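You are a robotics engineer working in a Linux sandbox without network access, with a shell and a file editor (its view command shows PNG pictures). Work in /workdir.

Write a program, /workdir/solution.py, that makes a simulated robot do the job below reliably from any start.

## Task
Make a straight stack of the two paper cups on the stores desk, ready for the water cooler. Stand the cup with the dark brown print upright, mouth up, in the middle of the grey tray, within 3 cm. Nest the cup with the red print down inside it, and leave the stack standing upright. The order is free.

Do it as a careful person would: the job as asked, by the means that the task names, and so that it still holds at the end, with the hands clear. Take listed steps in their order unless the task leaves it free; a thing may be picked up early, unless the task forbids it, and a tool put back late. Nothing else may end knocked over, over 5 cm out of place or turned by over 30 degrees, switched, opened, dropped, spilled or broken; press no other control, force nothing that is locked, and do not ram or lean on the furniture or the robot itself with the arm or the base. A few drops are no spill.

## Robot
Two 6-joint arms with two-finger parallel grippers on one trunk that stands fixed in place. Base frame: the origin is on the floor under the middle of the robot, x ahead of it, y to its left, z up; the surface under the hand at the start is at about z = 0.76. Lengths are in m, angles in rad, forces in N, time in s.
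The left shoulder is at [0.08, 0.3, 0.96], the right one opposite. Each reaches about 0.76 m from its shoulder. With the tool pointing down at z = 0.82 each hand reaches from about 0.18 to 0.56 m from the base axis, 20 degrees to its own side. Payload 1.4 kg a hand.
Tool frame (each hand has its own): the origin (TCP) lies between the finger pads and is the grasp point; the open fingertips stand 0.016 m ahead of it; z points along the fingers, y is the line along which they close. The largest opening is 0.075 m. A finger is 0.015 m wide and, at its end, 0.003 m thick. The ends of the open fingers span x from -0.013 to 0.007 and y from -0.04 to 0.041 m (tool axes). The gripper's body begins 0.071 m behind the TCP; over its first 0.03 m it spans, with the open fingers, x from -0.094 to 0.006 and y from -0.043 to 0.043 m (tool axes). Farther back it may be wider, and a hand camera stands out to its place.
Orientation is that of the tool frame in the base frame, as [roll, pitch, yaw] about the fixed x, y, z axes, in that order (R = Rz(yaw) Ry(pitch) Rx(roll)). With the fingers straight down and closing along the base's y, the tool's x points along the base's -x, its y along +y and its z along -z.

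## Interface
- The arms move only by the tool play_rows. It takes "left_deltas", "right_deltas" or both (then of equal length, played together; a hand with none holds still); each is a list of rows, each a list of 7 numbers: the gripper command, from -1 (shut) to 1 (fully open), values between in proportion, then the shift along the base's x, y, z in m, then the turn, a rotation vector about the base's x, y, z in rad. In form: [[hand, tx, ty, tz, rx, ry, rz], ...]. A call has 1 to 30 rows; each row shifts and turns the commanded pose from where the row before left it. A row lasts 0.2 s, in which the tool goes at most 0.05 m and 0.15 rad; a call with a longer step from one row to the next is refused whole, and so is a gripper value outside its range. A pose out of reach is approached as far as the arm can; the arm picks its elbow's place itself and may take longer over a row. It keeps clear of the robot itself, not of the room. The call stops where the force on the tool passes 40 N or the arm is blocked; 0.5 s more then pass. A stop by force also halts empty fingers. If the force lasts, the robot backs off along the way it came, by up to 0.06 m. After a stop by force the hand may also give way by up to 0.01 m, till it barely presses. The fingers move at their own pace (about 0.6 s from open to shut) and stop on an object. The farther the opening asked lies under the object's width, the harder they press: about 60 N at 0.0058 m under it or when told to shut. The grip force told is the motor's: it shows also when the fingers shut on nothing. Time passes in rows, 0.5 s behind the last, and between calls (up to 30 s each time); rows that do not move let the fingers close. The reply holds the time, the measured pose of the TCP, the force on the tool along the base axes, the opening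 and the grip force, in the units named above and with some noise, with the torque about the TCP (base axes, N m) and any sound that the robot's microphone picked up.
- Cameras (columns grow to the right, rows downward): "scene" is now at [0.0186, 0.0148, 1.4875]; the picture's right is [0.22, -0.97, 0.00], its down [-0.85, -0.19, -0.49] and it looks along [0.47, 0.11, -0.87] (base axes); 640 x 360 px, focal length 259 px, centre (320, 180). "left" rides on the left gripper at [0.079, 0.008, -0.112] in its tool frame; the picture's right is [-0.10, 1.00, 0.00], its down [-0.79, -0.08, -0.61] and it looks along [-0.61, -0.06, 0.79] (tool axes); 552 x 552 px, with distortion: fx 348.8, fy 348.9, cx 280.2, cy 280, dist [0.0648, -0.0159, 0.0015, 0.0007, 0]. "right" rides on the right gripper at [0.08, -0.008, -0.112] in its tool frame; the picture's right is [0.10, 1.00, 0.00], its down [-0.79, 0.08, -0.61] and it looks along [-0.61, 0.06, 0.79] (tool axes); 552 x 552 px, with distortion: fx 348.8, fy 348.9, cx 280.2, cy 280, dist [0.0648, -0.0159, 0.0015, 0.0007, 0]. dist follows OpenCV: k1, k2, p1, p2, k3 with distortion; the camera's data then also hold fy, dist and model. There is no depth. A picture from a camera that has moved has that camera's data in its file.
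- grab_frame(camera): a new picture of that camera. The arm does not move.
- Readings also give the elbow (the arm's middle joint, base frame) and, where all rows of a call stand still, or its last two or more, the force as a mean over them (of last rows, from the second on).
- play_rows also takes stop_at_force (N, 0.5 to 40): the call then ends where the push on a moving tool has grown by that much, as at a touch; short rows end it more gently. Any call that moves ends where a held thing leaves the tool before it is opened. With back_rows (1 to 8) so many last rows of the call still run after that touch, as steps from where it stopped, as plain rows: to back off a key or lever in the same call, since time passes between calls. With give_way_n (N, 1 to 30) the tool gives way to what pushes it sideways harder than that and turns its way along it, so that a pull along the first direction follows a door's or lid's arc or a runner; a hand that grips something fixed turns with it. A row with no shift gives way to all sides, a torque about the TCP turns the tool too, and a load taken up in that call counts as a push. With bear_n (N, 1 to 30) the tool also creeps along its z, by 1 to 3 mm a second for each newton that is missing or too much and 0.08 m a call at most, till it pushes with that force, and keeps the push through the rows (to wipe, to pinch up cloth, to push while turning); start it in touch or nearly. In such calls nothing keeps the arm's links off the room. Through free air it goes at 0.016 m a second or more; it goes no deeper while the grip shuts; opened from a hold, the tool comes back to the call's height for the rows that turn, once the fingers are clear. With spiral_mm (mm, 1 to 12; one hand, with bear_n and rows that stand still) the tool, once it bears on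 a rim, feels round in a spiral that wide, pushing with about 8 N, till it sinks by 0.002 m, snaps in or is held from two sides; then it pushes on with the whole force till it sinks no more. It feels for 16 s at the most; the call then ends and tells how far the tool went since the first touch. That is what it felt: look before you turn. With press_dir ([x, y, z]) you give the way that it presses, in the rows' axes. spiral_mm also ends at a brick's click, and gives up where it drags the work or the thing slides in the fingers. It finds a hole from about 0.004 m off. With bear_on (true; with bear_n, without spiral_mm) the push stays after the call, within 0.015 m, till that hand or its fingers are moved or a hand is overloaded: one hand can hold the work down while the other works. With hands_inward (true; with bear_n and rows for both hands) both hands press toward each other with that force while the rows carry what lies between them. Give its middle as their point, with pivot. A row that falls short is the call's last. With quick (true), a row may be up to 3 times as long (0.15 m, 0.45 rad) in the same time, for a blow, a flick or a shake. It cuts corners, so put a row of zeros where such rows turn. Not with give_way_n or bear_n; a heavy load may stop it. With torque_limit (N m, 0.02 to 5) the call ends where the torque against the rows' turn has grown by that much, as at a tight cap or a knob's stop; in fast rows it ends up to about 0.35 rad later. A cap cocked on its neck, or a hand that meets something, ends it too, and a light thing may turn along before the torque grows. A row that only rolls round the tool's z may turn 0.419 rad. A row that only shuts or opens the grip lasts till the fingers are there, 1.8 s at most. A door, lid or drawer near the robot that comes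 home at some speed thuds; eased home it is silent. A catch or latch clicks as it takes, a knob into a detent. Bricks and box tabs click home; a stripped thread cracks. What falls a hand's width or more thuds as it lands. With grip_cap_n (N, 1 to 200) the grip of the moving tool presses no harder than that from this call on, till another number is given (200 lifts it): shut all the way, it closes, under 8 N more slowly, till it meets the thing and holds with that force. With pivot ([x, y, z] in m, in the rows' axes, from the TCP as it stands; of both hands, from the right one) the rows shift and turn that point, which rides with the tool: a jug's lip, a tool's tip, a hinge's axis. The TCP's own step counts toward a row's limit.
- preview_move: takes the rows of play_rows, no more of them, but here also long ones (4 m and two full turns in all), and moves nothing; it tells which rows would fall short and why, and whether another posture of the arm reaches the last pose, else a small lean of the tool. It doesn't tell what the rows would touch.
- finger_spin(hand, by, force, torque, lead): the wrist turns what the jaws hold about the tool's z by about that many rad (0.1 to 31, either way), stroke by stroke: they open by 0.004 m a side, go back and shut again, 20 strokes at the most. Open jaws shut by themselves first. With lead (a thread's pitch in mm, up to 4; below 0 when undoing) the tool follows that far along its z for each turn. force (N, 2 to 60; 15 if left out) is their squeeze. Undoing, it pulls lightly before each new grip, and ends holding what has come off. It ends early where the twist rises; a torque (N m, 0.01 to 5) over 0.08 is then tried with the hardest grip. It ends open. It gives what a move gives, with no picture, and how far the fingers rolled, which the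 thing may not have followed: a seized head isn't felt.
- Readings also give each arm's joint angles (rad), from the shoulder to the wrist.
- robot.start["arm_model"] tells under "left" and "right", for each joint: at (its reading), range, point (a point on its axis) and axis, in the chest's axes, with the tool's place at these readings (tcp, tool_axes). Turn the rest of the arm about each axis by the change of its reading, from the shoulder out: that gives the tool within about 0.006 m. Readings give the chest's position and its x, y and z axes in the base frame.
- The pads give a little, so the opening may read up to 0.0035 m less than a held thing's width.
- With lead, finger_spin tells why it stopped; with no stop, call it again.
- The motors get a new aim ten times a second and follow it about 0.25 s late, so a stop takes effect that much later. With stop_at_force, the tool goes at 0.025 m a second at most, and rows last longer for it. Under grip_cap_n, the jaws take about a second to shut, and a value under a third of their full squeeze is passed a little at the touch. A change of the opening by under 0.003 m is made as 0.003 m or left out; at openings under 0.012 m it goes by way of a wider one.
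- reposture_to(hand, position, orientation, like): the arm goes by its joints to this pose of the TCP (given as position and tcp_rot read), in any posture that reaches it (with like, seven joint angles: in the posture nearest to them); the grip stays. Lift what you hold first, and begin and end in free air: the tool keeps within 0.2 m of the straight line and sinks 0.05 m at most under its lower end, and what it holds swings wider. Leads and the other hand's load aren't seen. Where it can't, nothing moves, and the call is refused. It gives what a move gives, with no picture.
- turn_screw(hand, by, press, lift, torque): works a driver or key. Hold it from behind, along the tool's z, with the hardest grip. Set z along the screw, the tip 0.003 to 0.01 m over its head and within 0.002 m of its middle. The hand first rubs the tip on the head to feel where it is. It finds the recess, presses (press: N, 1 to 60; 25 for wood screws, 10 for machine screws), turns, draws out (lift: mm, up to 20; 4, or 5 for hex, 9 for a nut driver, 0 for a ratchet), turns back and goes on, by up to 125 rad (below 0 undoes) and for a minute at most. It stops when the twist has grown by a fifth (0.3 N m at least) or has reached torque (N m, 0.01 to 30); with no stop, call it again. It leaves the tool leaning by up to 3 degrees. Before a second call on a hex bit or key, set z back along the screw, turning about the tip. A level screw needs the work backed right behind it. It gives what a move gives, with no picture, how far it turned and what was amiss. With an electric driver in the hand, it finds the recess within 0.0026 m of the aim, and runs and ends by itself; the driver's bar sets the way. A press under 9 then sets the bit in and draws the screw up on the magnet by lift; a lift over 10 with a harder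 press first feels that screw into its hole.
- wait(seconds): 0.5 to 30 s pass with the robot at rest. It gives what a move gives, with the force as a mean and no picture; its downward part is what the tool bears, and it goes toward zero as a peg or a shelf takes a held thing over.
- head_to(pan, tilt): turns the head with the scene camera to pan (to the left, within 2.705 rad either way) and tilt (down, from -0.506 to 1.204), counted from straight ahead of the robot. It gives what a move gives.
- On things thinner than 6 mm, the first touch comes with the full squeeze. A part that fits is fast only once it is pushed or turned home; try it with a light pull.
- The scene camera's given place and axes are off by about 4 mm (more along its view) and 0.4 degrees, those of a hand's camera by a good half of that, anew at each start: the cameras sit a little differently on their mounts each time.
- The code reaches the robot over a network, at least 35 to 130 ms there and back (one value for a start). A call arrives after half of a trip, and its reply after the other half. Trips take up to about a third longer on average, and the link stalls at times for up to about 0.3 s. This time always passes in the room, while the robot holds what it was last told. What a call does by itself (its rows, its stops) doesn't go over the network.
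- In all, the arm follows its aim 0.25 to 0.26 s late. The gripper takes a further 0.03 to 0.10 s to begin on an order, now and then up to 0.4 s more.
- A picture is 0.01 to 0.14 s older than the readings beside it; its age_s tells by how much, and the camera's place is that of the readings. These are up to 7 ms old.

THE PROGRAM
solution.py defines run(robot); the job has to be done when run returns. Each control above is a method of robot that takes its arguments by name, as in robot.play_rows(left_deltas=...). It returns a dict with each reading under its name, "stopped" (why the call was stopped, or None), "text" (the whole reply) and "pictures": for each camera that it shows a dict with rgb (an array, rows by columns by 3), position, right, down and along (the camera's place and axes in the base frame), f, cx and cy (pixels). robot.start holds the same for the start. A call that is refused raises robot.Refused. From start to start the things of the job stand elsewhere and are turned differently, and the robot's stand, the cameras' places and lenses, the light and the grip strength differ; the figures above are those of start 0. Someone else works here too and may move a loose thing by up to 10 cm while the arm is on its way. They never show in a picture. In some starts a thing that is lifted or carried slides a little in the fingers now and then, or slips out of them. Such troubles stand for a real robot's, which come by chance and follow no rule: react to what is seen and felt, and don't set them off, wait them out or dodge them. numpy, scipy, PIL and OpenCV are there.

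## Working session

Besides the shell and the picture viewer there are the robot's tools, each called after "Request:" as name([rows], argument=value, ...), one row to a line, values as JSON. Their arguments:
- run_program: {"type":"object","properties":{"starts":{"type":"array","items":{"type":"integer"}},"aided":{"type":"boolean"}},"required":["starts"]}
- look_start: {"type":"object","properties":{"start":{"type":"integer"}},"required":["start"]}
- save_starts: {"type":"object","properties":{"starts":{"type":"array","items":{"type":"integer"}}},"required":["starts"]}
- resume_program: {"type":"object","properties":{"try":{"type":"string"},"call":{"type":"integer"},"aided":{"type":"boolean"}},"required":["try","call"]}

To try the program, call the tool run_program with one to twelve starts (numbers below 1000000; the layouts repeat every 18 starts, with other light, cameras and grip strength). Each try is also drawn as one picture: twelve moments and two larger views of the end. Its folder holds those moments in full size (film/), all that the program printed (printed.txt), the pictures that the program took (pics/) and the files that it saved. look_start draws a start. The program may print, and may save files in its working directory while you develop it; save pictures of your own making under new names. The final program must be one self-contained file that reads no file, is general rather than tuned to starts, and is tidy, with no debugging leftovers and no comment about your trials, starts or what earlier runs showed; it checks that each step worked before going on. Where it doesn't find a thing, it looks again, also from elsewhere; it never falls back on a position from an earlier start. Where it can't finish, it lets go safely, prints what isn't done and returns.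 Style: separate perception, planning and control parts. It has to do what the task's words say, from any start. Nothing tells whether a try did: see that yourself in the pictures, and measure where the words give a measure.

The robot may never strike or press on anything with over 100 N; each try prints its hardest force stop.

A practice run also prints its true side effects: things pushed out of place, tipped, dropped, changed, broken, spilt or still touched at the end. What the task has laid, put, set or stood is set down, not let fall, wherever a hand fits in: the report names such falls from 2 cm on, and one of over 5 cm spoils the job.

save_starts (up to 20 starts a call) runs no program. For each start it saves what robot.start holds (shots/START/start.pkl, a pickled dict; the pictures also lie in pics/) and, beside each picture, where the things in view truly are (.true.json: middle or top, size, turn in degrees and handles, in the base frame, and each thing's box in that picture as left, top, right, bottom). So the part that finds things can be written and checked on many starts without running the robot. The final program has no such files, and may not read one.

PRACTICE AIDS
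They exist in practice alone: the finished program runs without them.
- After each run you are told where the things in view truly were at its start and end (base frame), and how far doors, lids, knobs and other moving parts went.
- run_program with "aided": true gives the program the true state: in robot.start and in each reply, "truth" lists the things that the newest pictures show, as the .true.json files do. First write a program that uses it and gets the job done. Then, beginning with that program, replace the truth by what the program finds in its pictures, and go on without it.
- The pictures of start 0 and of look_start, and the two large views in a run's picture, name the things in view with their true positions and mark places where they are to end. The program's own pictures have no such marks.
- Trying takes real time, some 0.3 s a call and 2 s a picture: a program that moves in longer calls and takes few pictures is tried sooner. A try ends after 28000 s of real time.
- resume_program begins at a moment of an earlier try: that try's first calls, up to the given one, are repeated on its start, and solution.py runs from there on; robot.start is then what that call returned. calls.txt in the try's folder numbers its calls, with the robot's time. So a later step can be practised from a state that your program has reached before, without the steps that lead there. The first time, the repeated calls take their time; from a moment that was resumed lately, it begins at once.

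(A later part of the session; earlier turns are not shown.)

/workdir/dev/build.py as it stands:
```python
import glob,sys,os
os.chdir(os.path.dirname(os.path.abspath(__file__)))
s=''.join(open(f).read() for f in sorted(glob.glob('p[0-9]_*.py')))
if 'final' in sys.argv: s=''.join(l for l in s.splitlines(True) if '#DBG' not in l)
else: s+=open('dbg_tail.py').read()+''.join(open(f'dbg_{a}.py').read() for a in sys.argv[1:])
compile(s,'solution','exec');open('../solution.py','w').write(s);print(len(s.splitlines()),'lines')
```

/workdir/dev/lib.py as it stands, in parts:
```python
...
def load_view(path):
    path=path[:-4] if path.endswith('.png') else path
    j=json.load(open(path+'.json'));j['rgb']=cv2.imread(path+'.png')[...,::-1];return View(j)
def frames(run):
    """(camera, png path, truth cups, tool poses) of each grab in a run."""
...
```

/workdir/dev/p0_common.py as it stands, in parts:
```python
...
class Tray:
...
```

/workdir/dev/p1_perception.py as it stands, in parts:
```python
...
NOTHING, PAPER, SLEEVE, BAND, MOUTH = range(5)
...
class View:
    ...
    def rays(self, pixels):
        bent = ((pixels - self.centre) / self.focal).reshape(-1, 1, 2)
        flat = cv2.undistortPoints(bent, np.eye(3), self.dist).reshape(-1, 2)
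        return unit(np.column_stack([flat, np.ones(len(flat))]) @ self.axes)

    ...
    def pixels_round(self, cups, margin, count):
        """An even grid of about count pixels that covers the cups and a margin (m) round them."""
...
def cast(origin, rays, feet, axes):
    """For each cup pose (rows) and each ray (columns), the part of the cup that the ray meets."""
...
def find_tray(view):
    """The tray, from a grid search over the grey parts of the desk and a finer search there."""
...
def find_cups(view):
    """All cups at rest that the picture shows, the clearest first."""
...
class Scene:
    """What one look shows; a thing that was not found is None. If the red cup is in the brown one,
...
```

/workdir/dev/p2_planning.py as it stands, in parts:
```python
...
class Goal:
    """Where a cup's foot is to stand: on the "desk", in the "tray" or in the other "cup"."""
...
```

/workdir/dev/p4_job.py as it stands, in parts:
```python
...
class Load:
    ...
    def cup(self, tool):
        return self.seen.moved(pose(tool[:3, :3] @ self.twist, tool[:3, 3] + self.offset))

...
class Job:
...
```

Request:
run_program(starts=[112,113,115,121,122,123,124,125,126,127], aided=true)

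```text
start 112: the program ran to its end; ended at 234 s after 141 calls; force stops 0; side effects: none; picture: runs/009_start112/film.png
truly, at the start (base frame, m): paper cup middle [0.65, 0.155, 0.816], turned -118.0 degrees; count parts tray top [0.599, -0.065, 0.764], turned 144.0 degrees; paper cup middle [0.395, -0.153, 0.816], turned -164.0 degrees; ink pad middle [0.485, 0.35, 0.766], turned -90.0 degrees; count sheet middle [0.485, -0.4, 0.76], its own corners [[0.371, -0.341, 0.76], [0.391, -0.488, 0.76], [0.599, -0.459, 0.76], [0.579, -0.312, 0.761]], 100% lying open; stores desk cards drawer middle [0.399, 0.212, 0.647], slid to 0.0 (shut 0.0, open 0.288); received stamp middle [0.665, 0.28, 0.795], turned -90.0 degrees; issued stamp middle [0.665, 0.4, 0.795], turned -90.0 degrees; stores desk pens drawer middle [0.399, -0.508, 0.647], slid to 0.0 (shut 0.0, open 0.288); parts tray middle [0.599, -0.065, 0.785], turned 144.0 degrees; pen middle [0.773, -0.2, 0.765], turned -70.0 degrees; clipboard middle [0.515, -0.7, 0.769], turned -100.0 degrees
truly, at the end (base frame, m): paper cup middle [0.605, -0.062, 0.82], turned -111.0 degrees; count parts tray top [0.599, -0.065, 0.764], turned 144.0 degrees; paper cup middle [0.605, -0.062, 0.85], turned -78.0 degrees; count sheet middle [0.485, -0.4, 0.76], its own corners [[0.371, -0.341, 0.76], [0.391, -0.488, 0.76], [0.599, -0.459, 0.76], [0.579, -0.312, 0.761]], 100% lying open; stores desk pens drawer middle [0.399, -0.508, 0.647], slid to 0.0 (shut 0.0, open 0.288); clipboard middle [0.515, -0.7, 0.769], turned -100.0 degrees
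truly, parts that move: stores desk cards drawer slides from 0 (shut) to 288 (open) mm: 0 at the start, 0 to 0 on the way, 0 at the end; stores desk pens drawer slides from 0 (shut) to 288 (open) mm: 0 at the start, 0 to 0 on the way, 0 at the end
dropped {'which': np.str_('cup'), 'share': 1.5429991682869941, 'done': True} None 0.0
Looking again, since the cup has slipped out of the fingers.
Looking again, since the cup is not where it was.
   !! 107 stopped in row 6 (right hand): the held thing left the tool; the commanded pose is now the measured one []
Looking again, since a move was stopped: stopped in row 6 (right hand): the held thing left the tool; the commanded pose is now the measured one.
Done: the stack stands 7 mm from the middle of the tray, the red rim 30 mm above the brown one.

start 113: the program ran to its end; ended at 195 s after 130 calls; force stops 0; side effects: none; picture: runs/009_start113/film.png
truly, at the start (base frame, m): paper cup middle [0.341, 0.271, 0.816], turned -118.0 degrees; count parts tray top [0.5, 0.146, 0.764], turned 91.0 degrees; paper cup middle [0.356, -0.122, 0.816], turned 60.0 degrees; paper cup top [0.341, 0.271, 0.765], turned -118.0 degrees; count sheet middle [0.485, -0.35, 0.76], its own corners [[0.371, -0.291, 0.76], [0.391, -0.438, 0.76], [0.599, -0.409, 0.76], [0.579, -0.262, 0.761]], 100% lying open; ink pad middle [0.485, 0.4, 0.766], turned -90.0 degrees; parts tray middle [0.5, 0.146, 0.785], turned 91.0 degrees; stores desk cards drawer middle [0.399, 0.262, 0.647], slid to 0.0 (shut 0.0, open 0.288); received stamp middle [0.665, 0.33, 0.795], turned -90.0 degrees; stores desk pens drawer middle [0.399, -0.458, 0.647], slid to 0.0 (shut 0.0, open 0.288); marker pen middle [0.765, -0.318,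 0.769], turned -100.0 degrees; pen middle [0.705, -0.088, 0.765], turned -70.0 degrees; clipboard middle [0.515, -0.65, 0.769], turned -100.0 degrees
truly, at the end (base frame, m): paper cup middle [0.499, 0.142, 0.82], turned -120.0 degrees; paper cup middle [0.499, 0.142, 0.85], turned 69.0 degrees; ink pad middle [0.485, 0.4, 0.766], turned -90.0 degrees; stores desk pens drawer middle [0.399, -0.458, 0.647], slid to 0.0 (shut 0.0, open 0.288); clipboard middle [0.515, -0.65, 0.769], turned -100.0 degrees; count sheet middle [0.485, -0.35, 0.76], its own corners [[0.371, -0.291, 0.76], [0.391, -0.438, 0.76], [0.599, -0.409, 0.76], [0.579, -0.262, 0.761]], 100% lying open
truly, parts that move: stores desk cards drawer slides from 0 (shut) to 288 (open) mm: 0 at the start, 0 to 0 on the way, 0 at the end; stores desk pens drawer slides from 0 (shut) to 288 (open) mm: 0 at the start, 0 to 0 on the way, 0 at the end
dropped {'which': np.str_('cup'), 'share': 1.709169008348648, 'done': True} None 0.0
Looking again, since the cup has slipped out of the fingers.
Done: the stack stands 4 mm from the middle of the tray, the red rim 30 mm above the brown one.

start 115: the program ran to its end; ended at 149 s after 87 calls; force stops 0; side effects: none; picture: runs/009_start115/film.png
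truly, at the start (base frame, m): paper cup middle [0.502, 0.163, 0.816], turned 47.0 degrees; count parts tray top [0.571, -0.024, 0.764], turned 20.0 degrees; paper cup middle [0.39, -0.203, 0.816], turned 7.0 degrees; paper cup top [0.502, 0.163, 0.765], turned 47.0 degrees; pen middle [0.521, -0.334, 0.765], turned -115.0 degrees; marker pen middle [0.401, -0.54, 0.769], turned -145.0 degrees; count sheet middle [0.166, -0.378, 0.76], its own corners [[0.127, -0.256, 0.76], [0.038, -0.374, 0.76], [0.206, -0.501, 0.76], [0.295, -0.382, 0.761]], 100% lying open; stores desk cards drawer middle [0.538, 0.115, 0.647], slid to 0.0 (shut 0.0, open 0.288); parts tray middle [0.571, -0.024, 0.785], turned 20.0 degrees; ink pad middle [0.697, 0.152, 0.766], turned -135.0 degrees
truly, at the end (base frame, m): paper cup middle [0.58, -0.025, 0.82], turned 22.0 degrees; count parts tray top [0.571, -0.024, 0.764], turned 20.0 degrees; paper cup middle [0.58, -0.025, 0.851], turned 8.0 degrees; paper cup top [0.58, -0.025, 0.769], turned 22.0 degrees; clipboard middle [-0.025, -0.612, 0.769], turned -145.0 degrees; count sheet middle [0.166, -0.378, 0.76], its own corners [[0.127, -0.256, 0.76], [0.038, -0.374, 0.76], [0.206, -0.501, 0.76], [0.295, -0.382, 0.761]], 100% lying open; marker pen middle [0.401, -0.54, 0.769], turned -145.0 degrees
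truly, parts that move: stores desk cards drawer slides from 0 (shut) to 288 (open) mm: 0 at the start, 0 to 0 on the way, 0 at the end
Looking again, since the cup is not where it was.
   !! 19 stopped in row 6 (left hand): the held thing left the tool; the commanded pose is now the measured one []
Looking again, since a move was stopped: stopped in row 6 (left hand): the held thing left the tool; the commanded pose is now the measured one.
Done: the stack stands 10 mm from the middle of the tray, the red rim 28 mm above the brown one.

start 121: the program ran to its end; ended at 134 s after 90 calls; force stops 0; side effects: none; picture: runs/009_start121/film.png
truly, at the start (base frame, m): paper cup middle [0.528, -0.031, 0.816], turned 73.0 degrees; count parts tray top [0.426, -0.271, 0.764], turned -16.0 degrees; paper cup middle [0.335, -0.529, 0.816], turned 92.0 degrees; parts tray middle [0.426, -0.271, 0.785], turned -16.0 degrees; pen middle [0.484, -0.584, 0.765], turned -115.0 degrees; stores desk cards drawer middle [0.538, -0.097, 0.647], slid to 0.0 (shut 0.0, open 0.288); received stamp middle [0.774, -0.237, 0.795], turned -135.0 degrees; count sheet middle [0.166, -0.59, 0.76], its own corners [[0.127, -0.468, 0.76], [0.038, -0.586, 0.76], [0.206, -0.713, 0.76], [0.295, -0.595, 0.761]], 100% lying open; ink pad middle [0.697, -0.06, 0.766], turned -135.0 degrees
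truly, at the end (base frame, m): paper cup middle [0.423, -0.264, 0.82], turned 120.0 degrees; paper cup middle [0.423, -0.264, 0.851], turned 83.0 degrees; count sheet middle [0.166, -0.59, 0.76], its own corners [[0.127, -0.468, 0.76], [0.038, -0.586, 0.76], [0.206, -0.713, 0.76], [0.295, -0.595, 0.761]], 100% lying open; marker pen middle [0.363, -0.789, 0.769], turned -145.0 degrees; pen middle [0.484, -0.584, 0.765], turned -115.0 degrees; right safety gear cupboard door middle [0.393, 0.871, 0.92], turned to 0.0 degrees (shut 0.0, open 105.0); clipboard middle [-0.025, -0.824, 0.769], turned -145.0 degrees; parts tray middle [0.426, -0.271, 0.785], turned -16.0 degrees
truly, parts that move: stores desk cards drawer slides from 0 (shut) to 288 (open) mm: 0 at the start, 0 to 0 on the way, 0 at the end; right safety gear cupboard door turns from 0 (shut) to 105 (open) degrees: 0 at the start, 0 to 0 on the way, 0 at the end
dropped {'which': np.str_('tray'), 'share': 1.7932991833535517, 'done': True} None 0.0
Looking again, since the cup has slipped out of the fingers.
Done: the stack stands 8 mm from the middle of the tray, the red rim 30 mm above the brown one.

start 122: the program ran to its end; ended at 127 s after 86 calls; force stops 0; side effects: none; picture: runs/009_start122/film.png
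truly, at the start (base frame, m): paper cup middle [0.576, 0.274, 0.816], turned -91.0 degrees; count parts tray top [0.429, 0.179, 0.764], turned -91.0 degrees; paper cup middle [0.446, -0.039, 0.816], turned -119.0 degrees; paper cup top [0.576, 0.274, 0.765], turned -91.0 degrees; count sheet middle [0.485, -0.35, 0.76], its own corners [[0.371, -0.291, 0.76], [0.391, -0.438, 0.76], [0.599, -0.409, 0.76], [0.579, -0.262, 0.761]], 100% lying open; parts tray middle [0.429, 0.179, 0.785], turned -91.0 degrees; ink pad middle [0.485, 0.4, 0.766], turned -90.0 degrees; stores desk cards drawer middle [0.399, 0.262, 0.647], slid to 0.0 (shut 0.0, open 0.288); stores desk pens drawer middle [0.399, -0.458, 0.647], slid to 0.0 (shut 0.0, open 0.288); received stamp middle [0.665, 0.33, 0.795], turned -90.0 degrees; marker pen middle [0.765, -0.297, 0.769], turned -100.0 degrees; clipboard middle [0.515, -0.65, 0.769], turned -100.0 degrees; pen middle [0.705, -0.067, 0.765], turned -70.0 degrees
truly, at the end (base frame, m): paper cup middle [0.434, 0.177, 0.82], turned -90.0 degrees; paper cup middle [0.434, 0.177, 0.848], turned -119.0 degrees; paper cup top [0.434, 0.177, 0.769], turned -90.0 degrees; clipboard middle [0.515, -0.65, 0.769], turned -100.0 degrees; ink pad middle [0.485, 0.4, 0.766], turned -90.0 degrees; stores desk pens drawer middle [0.399, -0.458, 0.647], slid to 0.0 (shut 0.0, open 0.288); count sheet middle [0.485, -0.35, 0.76], its own corners [[0.371, -0.291, 0.76], [0.391, -0.438, 0.76], [0.599, -0.409, 0.76], [0.579, -0.262, 0.761]], 100% lying open
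truly, parts that move: stores desk cards drawer slides from 0 (shut) to 288 (open) mm: 0 at the start, 0 to 0 on the way, 0 at the end; stores desk pens drawer slides from 0 (shut) to 288 (open) mm: 0 at the start, 0 to 0 on the way, 0 at the end
dropped {'which': np.str_('tray'), 'share': 0.5613650518194487, 'done': True} None 0.0
Looking again, since the cup has slipped out of the fingers.
Done: the stack stands 6 mm from the middle of the tray, the red rim 28 mm above the brown one.

start 123: the program ran to its end; ended at 154 s after 95 calls; force stops 0; side effects: none; picture: runs/009_start123/film.png
truly, at the start (base frame, m): paper cup middle [0.352, 0.185, 0.816], turned -166.0 degrees; count parts tray top [0.343, 0.014, 0.764], turned -7.0 degrees; paper cup middle [0.294, -0.201, 0.816], turned -66.0 degrees; count sheet middle [0.435, -0.35, 0.76], its own corners [[0.321, -0.291, 0.76], [0.341, -0.438, 0.76], [0.549, -0.409, 0.76], [0.529, -0.262, 0.761]], 100% lying open; ink pad middle [0.435, 0.4, 0.766], turned -90.0 degrees; received stamp middle [0.615, 0.33, 0.795], turned -90.0 degrees; pen middle [0.582, -0.15, 0.765], turned -70.0 degrees; marker pen middle [0.642, -0.38, 0.769], turned -100.0 degrees; parts tray middle [0.343, 0.014, 0.785], turned -7.0 degrees; clipboard middle [0.465, -0.65, 0.769], turned -100.0 degrees
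truly, at the end (base frame, m): paper cup middle [0.341, 0.006, 0.82], turned -151.0 degrees; count parts tray top [0.343, 0.014, 0.764], turned -7.0 degrees; paper cup middle [0.341, 0.007, 0.849], turned -48.0 degrees; paper cup top [0.341, 0.006, 0.769], turned -151.0 degrees; ink pad middle [0.435, 0.4, 0.766], turned -90.0 degrees; clipboard middle [0.465, -0.65, 0.769], turned -100.0 degrees; count sheet middle [0.435, -0.35, 0.76], its own corners [[0.321, -0.291, 0.76], [0.341, -0.438, 0.76], [0.549, -0.409, 0.76], [0.529, -0.262, 0.761]], 100% lying open
Looking again, since the cup is not where it was.
   !! 49 stopped in row 8 (right hand): the held thing left the tool; the commanded pose is now the measured one []
Looking again, since a move was stopped: stopped in row 8 (right hand): the held thing left the tool; the commanded pose is now the measured one.
Done: the stack stands 7 mm from the middle of the tray, the red rim 24 mm above the brown one.

start 124: the program ran to its end; ended at 147 s after 90 calls; force stops 0; side effects: none; picture: runs/009_start124/film.png
truly, at the start (base frame, m): paper cup middle [0.454, 0.259, 0.816], turned -137.0 degrees; count parts tray top [0.46, 0.055, 0.764], turned 2.0 degrees; paper cup middle [0.384, -0.102, 0.816], turned 120.0 degrees; count sheet middle [0.485, -0.35, 0.76], its own corners [[0.371, -0.291, 0.76], [0.391, -0.438, 0.76], [0.599, -0.409, 0.76], [0.579, -0.262, 0.761]], 100% lying open; ink pad middle [0.485, 0.4, 0.766], turned -90.0 degrees; stores desk cards drawer middle [0.399, 0.262, 0.647], slid to 0.0 (shut 0.0, open 0.288); stores desk pens drawer middle [0.399, -0.458, 0.647], slid to 0.0 (shut 0.0, open 0.288); parts tray middle [0.46, 0.055, 0.785], turned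 2.0 degrees; received stamp middle [0.665, 0.33, 0.795], turned -90.0 degrees; clipboard middle [0.515, -0.65, 0.769], turned -100.0 degrees; pen middle [0.751, -0.15, 0.765], turned -70.0 degrees; marker pen middle [0.811, -0.38, 0.769], turned -100.0 degrees
truly, at the end (base frame, m): paper cup middle [0.461, 0.057, 0.82], turned -140.0 degrees; count parts tray top [0.46, 0.055, 0.764], turned 2.0 degrees; paper cup middle [0.461, 0.057, 0.851], turned 129.0 degrees; paper cup top [0.461, 0.057, 0.769], turned -140.0 degrees; ink pad middle [0.485, 0.4, 0.766], turned -90.0 degrees; clipboard middle [0.515, -0.65, 0.769], turned -100.0 degrees; stores desk pens drawer middle [0.399, -0.458, 0.647], slid to 0.0 (shut 0.0, open 0.288); count sheet middle [0.485, -0.35, 0.76], its own corners [[0.371, -0.291, 0.76], [0.391, -0.438, 0.76], [0.599, -0.409, 0.76], [0.579, -0.262, 0.761]], 100% lying open
truly, parts that move: stores desk cards drawer slides from 0 (shut) to 288 (open) mm: 0 at the start, 0 to 0 on the way, 0 at the end; stores desk pens drawer slides from 0 (shut) to 288 (open) mm: 0 at the start, 0 to 0 on the way, 0 at the end
Looking again, since the cup is not where it was.
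dropped {'which': np.str_('tray'), 'share': 0.6286976498004875, 'done': True} None 0.0
Looking again, since the cup has slipped out of the fingers.
Done: the stack stands 3 mm from the middle of the tray, the red rim 32 mm above the brown one.

start 125: the program ran to its end; ended at 123 s after 80 calls; force stops 0; side effects: none; picture: runs/009_start125/film.png
truly, at the start (base frame, m): paper cup middle [0.442, 0.29, 0.816], turned -139.0 degrees; count parts tray top [0.296, 0.05, 0.764], turned 99.0 degrees; paper cup middle [0.455, -0.137, 0.816], turned 2.0 degrees; count sheet middle [0.435, -0.3, 0.76], its own corners [[0.321, -0.241, 0.76], [0.341, -0.388, 0.76], [0.549, -0.359, 0.76], [0.529, -0.212, 0.761]], 100% lying open; ink pad middle [0.435, 0.45, 0.766], turned -90.0 degrees; marker pen middle [0.667, -0.33, 0.769], turned -100.0 degrees; pen middle [0.607, -0.1, 0.765], turned -70.0 degrees; clipboard middle [0.465, -0.6, 0.769], turned -100.0 degrees; parts tray middle [0.296, 0.05, 0.785], turned 99.0 degrees; issued stamp middle [0.615, 0.5, 0.795], turned -90.0 degrees; received stamp middle [0.615, 0.38, 0.795], turned -90.0 degrees
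truly, at the end (base frame, m): paper cup middle [0.304, 0.056, 0.82], turned -137.0 degrees; count parts tray top [0.296, 0.05, 0.764], turned 99.0 degrees; paper cup middle [0.304, 0.057, 0.85], turned 8.0 degrees; paper cup top [0.304, 0.056, 0.769], turned -137.0 degrees; clipboard middle [0.465, -0.6, 0.769], turned -100.0 degrees; ink pad middle [0.435, 0.45, 0.766], turned -90.0 degrees; count sheet middle [0.435, -0.3, 0.76], its own corners [[0.321, -0.241, 0.76], [0.341, -0.388, 0.76], [0.549, -0.359, 0.76], [0.529, -0.212, 0.761]], 100% lying open
dropped {'which': np.str_('tray'), 'share': 0.533013947832917, 'done': True} None 0.0
Looking again, since the cup has slipped out of the fingers.
Done: the stack stands 14 mm from the middle of the tray, the red rim 26 mm above the brown one.

start 126: the program ran to its end; ended at 157 s after 89 calls; force stops 0; side effects: none; picture: runs/009_start126/film.png
truly, at the start (base frame, m): paper cup middle [0.371, 0.194, 0.816], turned -123.0 degrees; count parts tray top [0.4, -0.016, 0.764], turned 162.0 degrees; paper cup middle [0.563, -0.193, 0.816], turned 68.0 degrees; count sheet middle [0.485, -0.35, 0.76], its own corners [[0.371, -0.291, 0.76], [0.391, -0.438, 0.76], [0.599, -0.409, 0.76], [0.579, -0.262, 0.761]], 100% lying open; ink pad middle [0.485, 0.4, 0.766], turned -90.0 degrees; stores desk cards drawer middle [0.399, 0.262, 0.647], slid to 0.0 (shut 0.0, open 0.288); stores desk pens drawer middle [0.399, -0.458, 0.647], slid to 0.0 (shut 0.0, open 0.288); received stamp middle [0.665, 0.33, 0.795], turned -90.0 degrees; parts tray middle [0.4, -0.016, 0.785], turned 162.0 degrees; pen middle [0.705, -0.206, 0.765], turned -70.0 degrees; clipboard middle [0.515, -0.65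, 0.769], turned -100.0 degrees; marker pen middle [0.765, -0.436, 0.769], turned -100.0 degrees
truly, at the end (base frame, m): paper cup middle [0.404, -0.018, 0.82], turned -120.0 degrees; count parts tray top [0.4, -0.016, 0.764], turned 162.0 degrees; paper cup middle [0.404, -0.018, 0.851], turned 46.0 degrees; paper cup top [0.404, -0.018, 0.769], turned -120.0 degrees; ink pad middle [0.485, 0.4, 0.766], turned -90.0 degrees; clipboard middle [0.515, -0.65, 0.769], turned -100.0 degrees; stores desk pens drawer middle [0.399, -0.458, 0.647], slid to 0.0 (shut 0.0, open 0.288)
truly, parts that move: stores desk cards drawer slides from 0 (shut) to 288 (open) mm: 0 at the start, 0 to 0 on the way, 0 at the end; stores desk pens drawer slides from 0 (shut) to 288 (open) mm: 0 at the start, 0 to 0 on the way, 0 at the end
Looking again, since the cup is not where it was.
dropped {'which': np.str_('tray'), 'share': 1.212216039232398, 'done': True} None 0.0
Looking again, since the cup has slipped out of the fingers.
Done: the stack stands 7 mm from the middle of the tray, the red rim 32 mm above the brown one.

start 127: the program ran to its end; ended at 132 s after 83 calls; force stops 0; side effects: none; picture: runs/009_start127/film.png
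truly, at the start (base frame, m): paper cup middle [0.448, 0.23, 0.816], turned -26.0 degrees; count parts tray top [0.341, 0.026, 0.764], turned 176.0 degrees; paper cup middle [0.381, -0.182, 0.816], turned -110.0 degrees; count sheet middle [0.485, -0.35, 0.76], its own corners [[0.371, -0.291, 0.76], [0.391, -0.438, 0.76], [0.599, -0.409, 0.76], [0.579, -0.262, 0.761]], 100% lying open; ink pad middle [0.485, 0.4, 0.766], turned -90.0 degrees; stores desk cards drawer middle [0.399, 0.262, 0.647], slid to 0.0 (shut 0.0, open 0.288); pen middle [0.589, -0.15, 0.765], turned -70.0 degrees; stores desk pens drawer middle [0.399, -0.458, 0.647], slid to 0.0 (shut 0.0, open 0.288); received stamp middle [0.665, 0.33, 0.795], turned -90.0 degrees; marker pen middle [0.649, -0.38, 0.769], turned -100.0 degrees; parts tray middle [0.341, 0.026, 0.785], turned 176.0 degrees; clipboard middle [0.515, -0.65, 0.769], turned -100.0 degrees
truly, at the end (base frame, m): paper cup middle [0.345, 0.028, 0.82], turned -22.0 degrees; count parts tray top [0.341, 0.026, 0.764], turned 176.0 degrees; paper cup middle [0.345, 0.028, 0.849], turned -125.0 degrees; paper cup top [0.345, 0.028, 0.769], turned -22.0 degrees; ink pad middle [0.485, 0.4, 0.766], turned -90.0 degrees; clipboard middle [0.515, -0.65, 0.769], turned -100.0 degrees; stores desk pens drawer middle [0.399, -0.458, 0.647], slid to 0.0 (shut 0.0, open 0.288)
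truly, parts that move: stores desk cards drawer slides from 0 (shut) to 288 (open) mm: 0 at the start, 0 to 0 on the way, 0 at the end; stores desk pens drawer slides from 0 (shut) to 288 (open) mm: 0 at the start, 0 to 0 on the way, 0 at the end
Looking again, since the cup is not where it was.
dropped {'which': np.str_('tray'), 'share': 0.6101444823796293, 'done': True} None 0.0
Looking again, since the cup has slipped out of the fingers.
Done: the stack stands 5 mm from the middle of the tray, the red rim 26 mm above the brown one.
```

```bash
cd /workdir; for p in "112 88 116" "115 8 28" "123 38 58"; do set -- $p; echo == $1; awk -v a=$2 -v b=$3 '$1>=a && $1<=b' runs/009_start$1/dbg.txt | cut -c1-260; python3 - <<E
import pickle
for n,name,k,r in pickle.load(open('runs/009_start$1/log.pkl','rb')):
    if r.get('stopped') : N=n
for n,name,k,r in pickle.load(open('runs/009_start$1/log.pkl','rb')):
    if N-4<=n<=N+1 and name=='play_rows':
        h='left' if $1==115 else 'right'
        print(n,r['t'],k,r[h+'_position'],r[h+'_gripper_width'],r[h+'_finger_force'],r['stopped'])
E
done
```

```text
== 112
 88 137.0 released [([0.6, -0.064, 0.82], 0), ([0.407, -0.143, 0.816], 0)]
 92 145.8 survey [tray [597.9 -59. ] q0.66] [brown [601.9 -59.  820. ] ax[0. 0.] t0 q0.86 ERR[1.9 5.  0. ] t0] [red [ 407.  -139.5  816. ] ax[0. 0.] t0 q0.82 ERR[-0.   3.5  0. ] t0] 0
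 92 145.8 plan red to cup [601.9 -59.  792. ] right 55 -1 0.6416
 94 155.5 hand [red [ 387.1 -103.5  837.1] ax[ 2.6 -2.9] t4 q0.62 ERR[ -1.9 -29.5  17.1] t8] moved [-19.9  36.   21. ] [11.  4.]
 94 155.5 hand [red [388.9 -71.9 829.5] ax[-4.7  2. ] t5 q0.95 ERR[-0.1  2.1  9.5] t8] moved [-18.1  67.6  13.4] [34.  4.]
 94 155.5 SETBACK the cup is not where it was
 97 161.9 survey [tray [598.2 -58.9] q0.66] [brown [602. -59. 820.] ax[0. 0.] t0 q0.86 ERR[2. 5. 0.] t0] [red [392.3 -77.4 816. ] ax[0. 0.] t0 q0.83 ERR[-0.7  3.6  0. ] t0] 0
 97 161.9 plan red to cup [602. -59. 792.] right 55 -1 0.6387
 99 172.0 hand [red [391.5 -68.  827.2] ax[-1.4 -2. ] t2 q0.96 ERR[-1.5 13.  11.2] t0] moved [-0.8  9.3 11.2] [48. 38.]
102 174.6 hand [red [389.3 -67.4 826.9] ax[ 0.4 -1.1] t1 q0.97 ERR[-3.7 13.6 10.9] t0] moved [-2.1  0.6 -0.2] [32. 32.]
105 177.0 hand [red [390.2 -70.9 826.9] ax[-0.9 -1.8] t2 q0.98 ERR[-2.8 10.1 10.9] t0] moved [ 0.9 -3.5 -0. ] [29. 28.]
105 177.0 miss [-0.6 -4.2 -0.2]
108 184.0 SETBACK a move was stopped: stopped in row 6 (right hand): the held thing left the tool; the commanded pose is now the measured one
111 190.4 survey [tray [598. -59.] q0.67] [brown [602. -59. 820.] ax[0. 0.] t0 q0.86 ERR[2. 5. 0.] t0] [red [ 398.  -109.1  816. ] ax[0. 0.] t0 q0.82 ERR[-1.   3.9  0. ] t0] 0
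111 190.4 plan red to cup [602. -59. 792.] right 55 -1 0.7689
113 200.9 hand [red [ 399.1 -103.7  825.8] ax[-2.6 -1.7] t3 q0.95 ERR[0.1 9.3 9.8] t0] moved [1.  5.3 9.8] [52. 41.]
116 203.5 hand [red [ 398.3 -107.7  826.6] ax[-2.2  0.5] t2 q0.95 ERR[-0.7  5.3 10.6] t0] moved [-0.7 -3.9  0.8] [28. 34.]
103 176.3 {} [0.3944, -0.1123, 0.8808] 0.0402 0.0 None
104 177.0 {} [0.3974, -0.1107, 0.8769] 0.0402 0.1 None
106 180.6 {'grip_cap_n': 16.0} [0.3999, -0.1095, 0.8782] 0.0051 17.4 None
107 182.7 {} [0.4003, -0.109, 0.9698] 0.0 40.1 stopped in row 6 (right hand): the held thing left the tool; the commanded pose is now the measured one
108 184.0 {'grip_cap_n': 16.0} [0.4003, -0.1091, 0.9698] 0.0402 0.1 None
== 115
  9  27.2 survey [tray [568.7 -18.9] q0.83] [brown [563.4 168.1 816. ] ax[0. 0.] t0 q0.81 ERR[0.4 3.1 0. ] t0] [red [ 389.5 -196.3  816. ] ax[0. 0.] t0 q0.85 ERR[-0.5  6.7 -0. ] t0] 0
  9  27.2 plan brown to tray [568.7 -18.9 764. ] left 50 1 0.4074
 11  37.7 hand [brown [565.3 163.  822.8] ax[-0.8  1.1] t1 q0.97 ERR[ 2.3 -2.   6.8] t0] moved [ 1.9 -5.1  6.8] [47. 47.]
 14  40.6 hand [brown [565.4 166.6 822.7] ax[ 0.3 -0. ] t0 q0.98 ERR[2.4 1.6 6.7] t0] moved [ 0.   3.6 -0.1] [30. 30.]
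 17  43.6 hand [brown [565.2 163.3 821.4] ax[0.1 0.2] t0 q0.99 ERR[ 2.2 -1.7  5.4] t0] moved [-0.2 -3.3 -1.3] [31. 31.]
 17  43.6 miss [-1.  -3.4 -0.2]
 20  50.7 SETBACK a move was stopped: stopped in row 6 (left hand): the held thing left the tool; the commanded pose is now the measured one
 23  57.8 survey [tray [568.7 -19. ] q0.82] [brown [580.1 198.2 816. ] ax[0. 0.] t0 q0.79 ERR[0.1 3.2 0. ] t0] [red [ 389.5 -196.3  816. ] ax[0. 0.] t0 q0.85 ERR[-0.5  6.7 -0. ] t0] 0
 23  57.8 plan brown to tray [568.7 -19.  764. ] left 50 1 0.5648
 25  67.8 hand [brown [581.3 194.3 822.6] ax[-1.   1.1] t1 q0.96 ERR[ 1.3 -0.7  6.6] t0] moved [ 1.2 -3.9  6.6] [56. 56.]
 28  70.8 hand [brown [580.4 194.1 822.9] ax[0.5 1.1] t1 q0.98 ERR[ 0.4 -0.9  6.9] t0] moved [-0.9 -0.3  0.2] [32. 32.]
15 42.4 {} [0.5844, 0.2068, 0.8824] 0.04 0.2 None
16 43.6 {} [0.5872, 0.2043, 0.8717] 0.04 0.0 None
18 47.5 {'grip_cap_n': 16.0} [0.5875, 0.2039, 0.872] 0.0048 17.1 None
19 49.7 {} [0.5888, 0.2044, 0.9485] 0.0 40.3 stopped in row 6 (left hand): the held thing left the tool; the commanded pose is now the measured one
20 50.7 {'grip_cap_n': 16.0} [0.5888, 0.2047, 0.9485] 0.04 0.0 None
== 123
 39  68.1 survey [tray [339.   15.6] q0.91] [brown [337.7  16.1 820. ] ax[0. 0.] t0 q0.69 ERR[-3.3  1.1 -0. ] t0] [red [ 290.9 -197.5  816. ] ax[0. 0.] t0 q0.77 ERR[-3.1  3.5  0. ] t0] 0
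 39  68.1 plan red to cup [337.7  16.1 792. ] right 30 -1 0.2675
 41  78.0 hand [red [ 289.4 -200.6  820.1] ax[ 2.9 -1.9] t3 q0.96 ERR[-4.6  0.4  4.1] t0] moved [-1.4 -3.   4.1] [48. 48.]
 44  79.8 hand [red [ 290.2 -200.6  820.9] ax[ 3.2 -1.4] t3 q0.95 ERR[-3.8  0.4  4.9] t0] moved [ 0.8 -0.1  0.8] [48. 48.]
 47  82.4 hand [red [ 290.6 -200.2  820.2] ax[ 3.1 -1.6] t4 q0.96 ERR[-3.4  0.8  4.2] t0] moved [ 0.4  0.5 -0.8] [50. 49.]
 47  82.4 miss [-2.3  1.3 -1.4]
 50  89.9 SETBACK a move was stopped: stopped in row 8 (right hand): the held thing left the tool; the commanded pose is now the measured one
 53  95.2 survey [tray [339.   15.6] q0.91] [brown [337.6  15.9 820. ] ax[0. 0.] t0 q0.69 ERR[-3.4  0.9 -0. ] t0] [red [ 288.9 -196.9  816. ] ax[0. 0.] t0 q0.75 ERR[-3.1  3.1  0. ] t0] 0
 53  95.2 plan red to cup [337.6  15.9 792. ] left 45 1 0.2698
 56 110.3 hand [red [ 289.8 -209.5  827.7] ax[-0.5  1.7] t2 q0.97 ERR[-2.2 -9.5 11.7] t0] moved [  0.9 -12.7  11.7] [45.  7.]
45 81.6 {} [0.3323, -0.2297, 0.8708] 0.04 0.1 None
46 82.4 {} [0.326, -0.2322, 0.8671] 0.04 0.0 None
48 86.1 {'grip_cap_n': 16.0} [0.3234, -0.2322, 0.8655] 0.0047 17.2 None
49 88.7 {} [0.322, -0.2323, 0.9872] 0.0 39.4 stopped in row 8 (right hand): the held thing left the tool; the commanded pose is now the measured one
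50 89.9 {'grip_cap_n': 16.0} [0.322, -0.2321, 0.9872] 0.04 0.1 None
```

View /workdir/runs/009_start123/film.png

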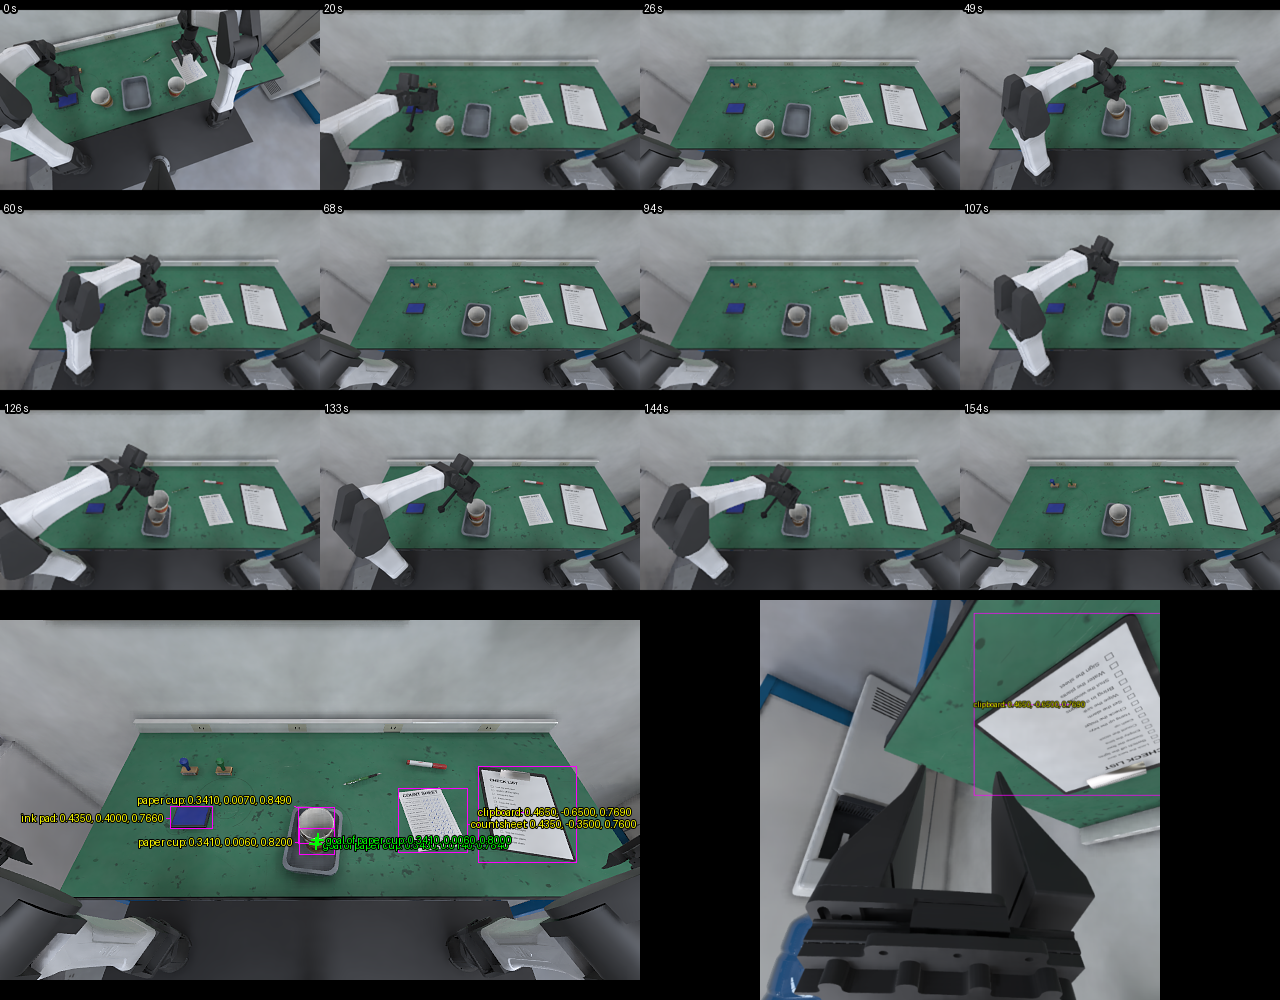

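Request:
save_starts(starts=[200,201,202,203,204,205,207,208,209,210,211,212,213,214,215,216,217,218,219,220])

```text
shots/200: start.pkl, pics/000_scene.true.json, pics/000_right.true.json, pics/000_left.true.json
shots/201: start.pkl, pics/000_scene.true.json, pics/000_right.true.json, pics/000_left.true.json
shots/202: start.pkl, pics/000_scene.true.json, pics/000_right.true.json, pics/000_left.true.json
shots/203: start.pkl, pics/000_scene.true.json, pics/000_right.true.json, pics/000_left.true.json
shots/204: start.pkl, pics/000_scene.true.json, pics/000_right.true.json, pics/000_left.true.json
shots/205: start.pkl, pics/000_scene.true.json, pics/000_right.true.json, pics/000_left.true.json
shots/207: start.pkl, pics/000_scene.true.json, pics/000_right.true.json, pics/000_left.true.json
shots/208: start.pkl, pics/000_scene.true.json, pics/000_right.true.json, pics/000_left.true.json
shots/209: start.pkl, pics/000_scene.true.json, pics/000_right.true.json, pics/000_left.true.json
shots/210: start.pkl, pics/000_scene.true.json, pics/000_right.true.json, pics/000_left.true.json
shots/211: start.pkl, pics/000_scene.true.json, pics/000_right.true.json, pics/000_left.true.json
shots/212: start.pkl, pics/000_scene.true.json, pics/000_right.true.json, pics/000_left.true.json
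shots/213: start.pkl, pics/000_scene.true.json, pics/000_right.true.json, pics/000_left.true.json
shots/214: start.pkl, pics/000_scene.true.json, pics/000_right.true.json, pics/000_left.true.json
shots/215: start.pkl, pics/000_scene.true.json, pics/000_right.true.json, pics/000_left.true.json
shots/216: start.pkl, pics/000_scene.true.json, pics/000_right.true.json, pics/000_left.true.json
shots/217: start.pkl, pics/000_scene.true.json, pics/000_right.true.json, pics/000_left.true.json
shots/218: start.pkl, pics/000_scene.true.json, pics/000_right.true.json, pics/000_left.true.json
shots/219: start.pkl, pics/000_scene.true.json, pics/000_right.true.json, pics/000_left.true.json
shots/220: start.pkl, pics/000_scene.true.json, pics/000_right.true.json, pics/000_left.true.json
```

Request:
save_starts(starts=[221,222,223,225,226,227,228,229,230,231,232,233,234,235,236,237,238,239,240,241])

```text
shots/221: start.pkl, pics/000_scene.true.json, pics/000_right.true.json, pics/000_left.true.json
shots/222: start.pkl, pics/000_scene.true.json, pics/000_right.true.json, pics/000_left.true.json
shots/223: start.pkl, pics/000_scene.true.json, pics/000_right.true.json, pics/000_left.true.json
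shots/225: start.pkl, pics/000_scene.true.json, pics/000_right.true.json, pics/000_left.true.json
shots/226: start.pkl, pics/000_scene.true.json, pics/000_right.true.json, pics/000_left.true.json
shots/227: start.pkl, pics/000_scene.true.json, pics/000_right.true.json, pics/000_left.true.json
shots/228: start.pkl, pics/000_scene.true.json, pics/000_right.true.json, pics/000_left.true.json
shots/229: start.pkl, pics/000_scene.true.json, pics/000_right.true.json, pics/000_left.true.json
shots/230: start.pkl, pics/000_scene.true.json, pics/000_right.true.json, pics/000_left.true.json
shots/231: start.pkl, pics/000_scene.true.json, pics/000_right.true.json, pics/000_left.true.json
shots/232: start.pkl, pics/000_scene.true.json, pics/000_right.true.json, pics/000_left.true.json
shots/233: start.pkl, pics/000_scene.true.json, pics/000_right.true.json, pics/000_left.true.json
shots/234: start.pkl, pics/000_scene.true.json, pics/000_right.true.json, pics/000_left.true.json
shots/235: start.pkl, pics/000_scene.true.json, pics/000_right.true.json, pics/000_left.true.json
shots/236: start.pkl, pics/000_scene.true.json, pics/000_right.true.json, pics/000_left.true.json
shots/237: start.pkl, pics/000_scene.true.json, pics/000_right.true.json, pics/000_left.true.json
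shots/238: start.pkl, pics/000_scene.true.json, pics/000_right.true.json, pics/000_left.true.json
shots/239: start.pkl, pics/000_scene.true.json, pics/000_right.true.json, pics/000_left.true.json
shots/240: start.pkl, pics/000_scene.true.json, pics/000_right.true.json, pics/000_left.true.json
shots/241: start.pkl, pics/000_scene.true.json, pics/000_right.true.json, pics/000_left.true.json
```

```bash
cd /workdir/dev; cat > t_colour.py <<'E'
from lib import *
from multiprocessing import Pool
def tones(view,cup):
    pixels=view.pixels_round([cup],0.002,4000);parts=cast(view.origin,view.rays(pixels),cup.foot[None],cup.axis[None])[0]
    c,r=pixels.T;t=view.redness[r,c][((parts==SLEEVE)|(parts==BAND))&(view.warm[r,c]>0.5)]
    return len(t),*(np.percentile(t,[20,90]) if len(t) else (9,9))
def one(a):
    name,f,tc=a;v=load_view(f);t0=time.time();cups=find_cups(v);tr=find_tray(v);dt=time.time()-t0
    out=[]
    for c in cups:
        i=int(np.argmin([np.linalg.norm(c.middle-x) for x in tc]))
        out.append((name,('brown','red')[i],c.colour,np.linalg.norm(c.middle-tc[i]),np.degrees(c.tilt),c.quality,c.sharpness,*tones(v,c)))
    return name,out,tr.quality if tr else 0,dt
if __name__=='__main__':
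    jobs=[]
    for d in glob.glob('../shots/*'):
        t=json.load(open(d+'/pics/000_scene.true.json'))['things']
        tc=sorted([np.array(x['centre']) for x in t if x['name']=='paper cup' and 'centre' in x],key=lambda c:-c[1])
        jobs.append((d[3:],d+'/pics/000_scene.png',tc))
    for d in glob.glob('../runs/00[6-9]*'):
        cam,f,T,_=frames(d)[0]
        jobs.append((d[3:],f,sorted([np.array(x['centre']) for x in T],key=lambda c:-c[1])))
    R=Pool().map(one,jobs);pickle.dump(R,open('/tmp/colour.pkl','wb'))
    print(len(R),'pictures; time max',max(r[3] for r in R),'mean',np.mean([r[3] for r in R]))
    for r in R:
        if sorted(o[2] for o in r[1])!=['brown','red'] or any(o[1]!=o[2] or o[3]>0.025 or o[4]>3 for o in r[1]): print('ODD',r)
    for grp in ('shots','runs'):
        print(grp,'tray q',np.sort([r[2] for r in R if r[0].startswith(grp)])[:5])
        for col in ('brown','red'):
            A=np.array([o[3:] for r in R if r[0].startswith(grp) for o in r[1] if o[1]==col])
            print(' ',col,len(A),'err,tilt,q,sharp,n,p20,p90 min',A.min(0).round(3),'max',A.max(0).round(3))
E
time OMP_NUM_THREADS=1 python3 t_colour.py
```

```text
103 pictures; time max 5.143840312957764 mean 3.348218790535788
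ODD ('shots/13', [('shots/13', 'brown', 'brown', np.float64(0.010309421354326045), np.float64(0.15632270569667372), 0.8276341223808602, 0.6999398466317782, 202, np.float64(-0.22912187576293946), np.float64(-0.12288223505020142))], 0.766669750213623, 3.3129594326019287)
ODD ('shots/211', [('shots/211', 'brown', 'brown', np.float64(0.008122725041583524), np.float64(0.20468264588860438), 0.7977076854728391, 0.7000027612846805, 126, np.float64(-0.24134650826454163), np.float64(-0.13006949424743652))], 0.7494456768035889, 3.6866977214813232)
ODD ('shots/229', [('shots/229', 'brown', 'brown', np.float64(0.0020429597644232036), np.float64(0.20879348736037026), 0.7811877997519963, 0.6957469813163025, 168, np.float64(-0.2111365020275116), np.float64(-0.1476301789283752))], 0.7753467559814453, 3.159865140914917)
ODD ('shots/31', [('shots/31', 'brown', 'brown', np.float64(0.00792499870344903), np.float64(0.16886213472922298), 0.7618301844715802, 0.6600600021696766, 149, np.float64(-0.2263995349407196), np.float64(-0.12597727924585336))], 0.7634137272834778, 2.6393089294433594)
shots tray q [0.553  0.5752 0.5949 0.7397 0.7451]
  brown 61 err,tilt,q,sharp,n,p20,p90 min [ 0.     0.004  0.644  0.435 75.    -0.258 -0.169] max [  0.018   0.233   0.866   0.747 245.     -0.09   -0.034]
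  red 57 err,tilt,q,sharp,n,p20,p90 min [  0.001   0.009   0.737   0.383 101.     -0.168   0.198] max [  0.017   0.289   0.885   0.739 276.     -0.03    0.714]
runs tray q [0.7861 0.7861 0.788  0.7997 0.8091]
  brown 42 err,tilt,q,sharp,n,p20,p90 min [ 0.002  0.02   0.686  0.61  94.    -0.277 -0.154] max [  0.016   0.274   0.841   0.755 242.     -0.09   -0.025]
  red 42 err,tilt,q,sharp,n,p20,p90 min [ 0.001  0.001  0.761  0.492 85.    -0.188  0.194] max [  0.012   0.26    0.892   0.735 408.     -0.004   0.741]
real	2m55.463s
user	5m16.286s
sys	0m27.382s
```

```bash
cd /workdir/dev; cat > dbg_fake.py <<'E'


# practice only: act on a stale place of the tray or the brown cup, or build the stack off the middle
_deliver=Job.deliver;_sight=Job.sight;_off=Scene.off_centre
FAKE={}
def deliver_faked(self,load,goal):
    if not FAKE:
        rng=np.random.default_rng(int(abs(hash(tuple(np.round(self.rig.robot.start['left_joint angles']+self.rig.robot.start['right_position'],4))))%2**31))
        a=rng.uniform(0,6.28);FAKE.update(mode=['tray','cup','stack'][rng.integers(3)],shift=0.08*np.array([np.cos(a),np.sin(a),0]),done=False);print(FAKE)
    if not FAKE['done'] and goal.kind==FAKE['mode']:
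        FAKE['done']=True;t=self.scene.tray;t=Tray(t.centre+FAKE['shift'][:2],t.yaw+0.3,t.quality)
        self.scene.tray=t;goal=Goal(goal.kind,goal.foot+FAKE['shift']);load.obstacles=replace(load.obstacles,tray=t)
        if goal.kind=='cup':
            self.scene.brown=replace(self.scene.brown,foot=self.scene.brown.foot+FAKE['shift']);load.obstacles=replace(load.obstacles,cups=[self.scene.brown])
    return _deliver(self,load,goal)
def sight_faked(self,load,goal):
    goal=_sight(self,load,goal)
    if FAKE['mode']=='stack' and not FAKE['done'] and goal.kind=='tray':
        y=self.scene.tray.yaw;goal=Goal('tray',goal.foot+0.034*np.array([np.cos(y),np.sin(y),0]))
    return goal
def off_faked(self):
    if FAKE.get('mode')=='stack' and not FAKE['done']:
        if self.rise: FAKE['done']=True
        elif _off(self)<0.05: return 0.0
    return _off(self)
Job.deliver,Job.sight,Scene.off_centre=deliver_faked,sight_faked,off_faked
E
python3 build.py fake
```

```text
1367 lines
```

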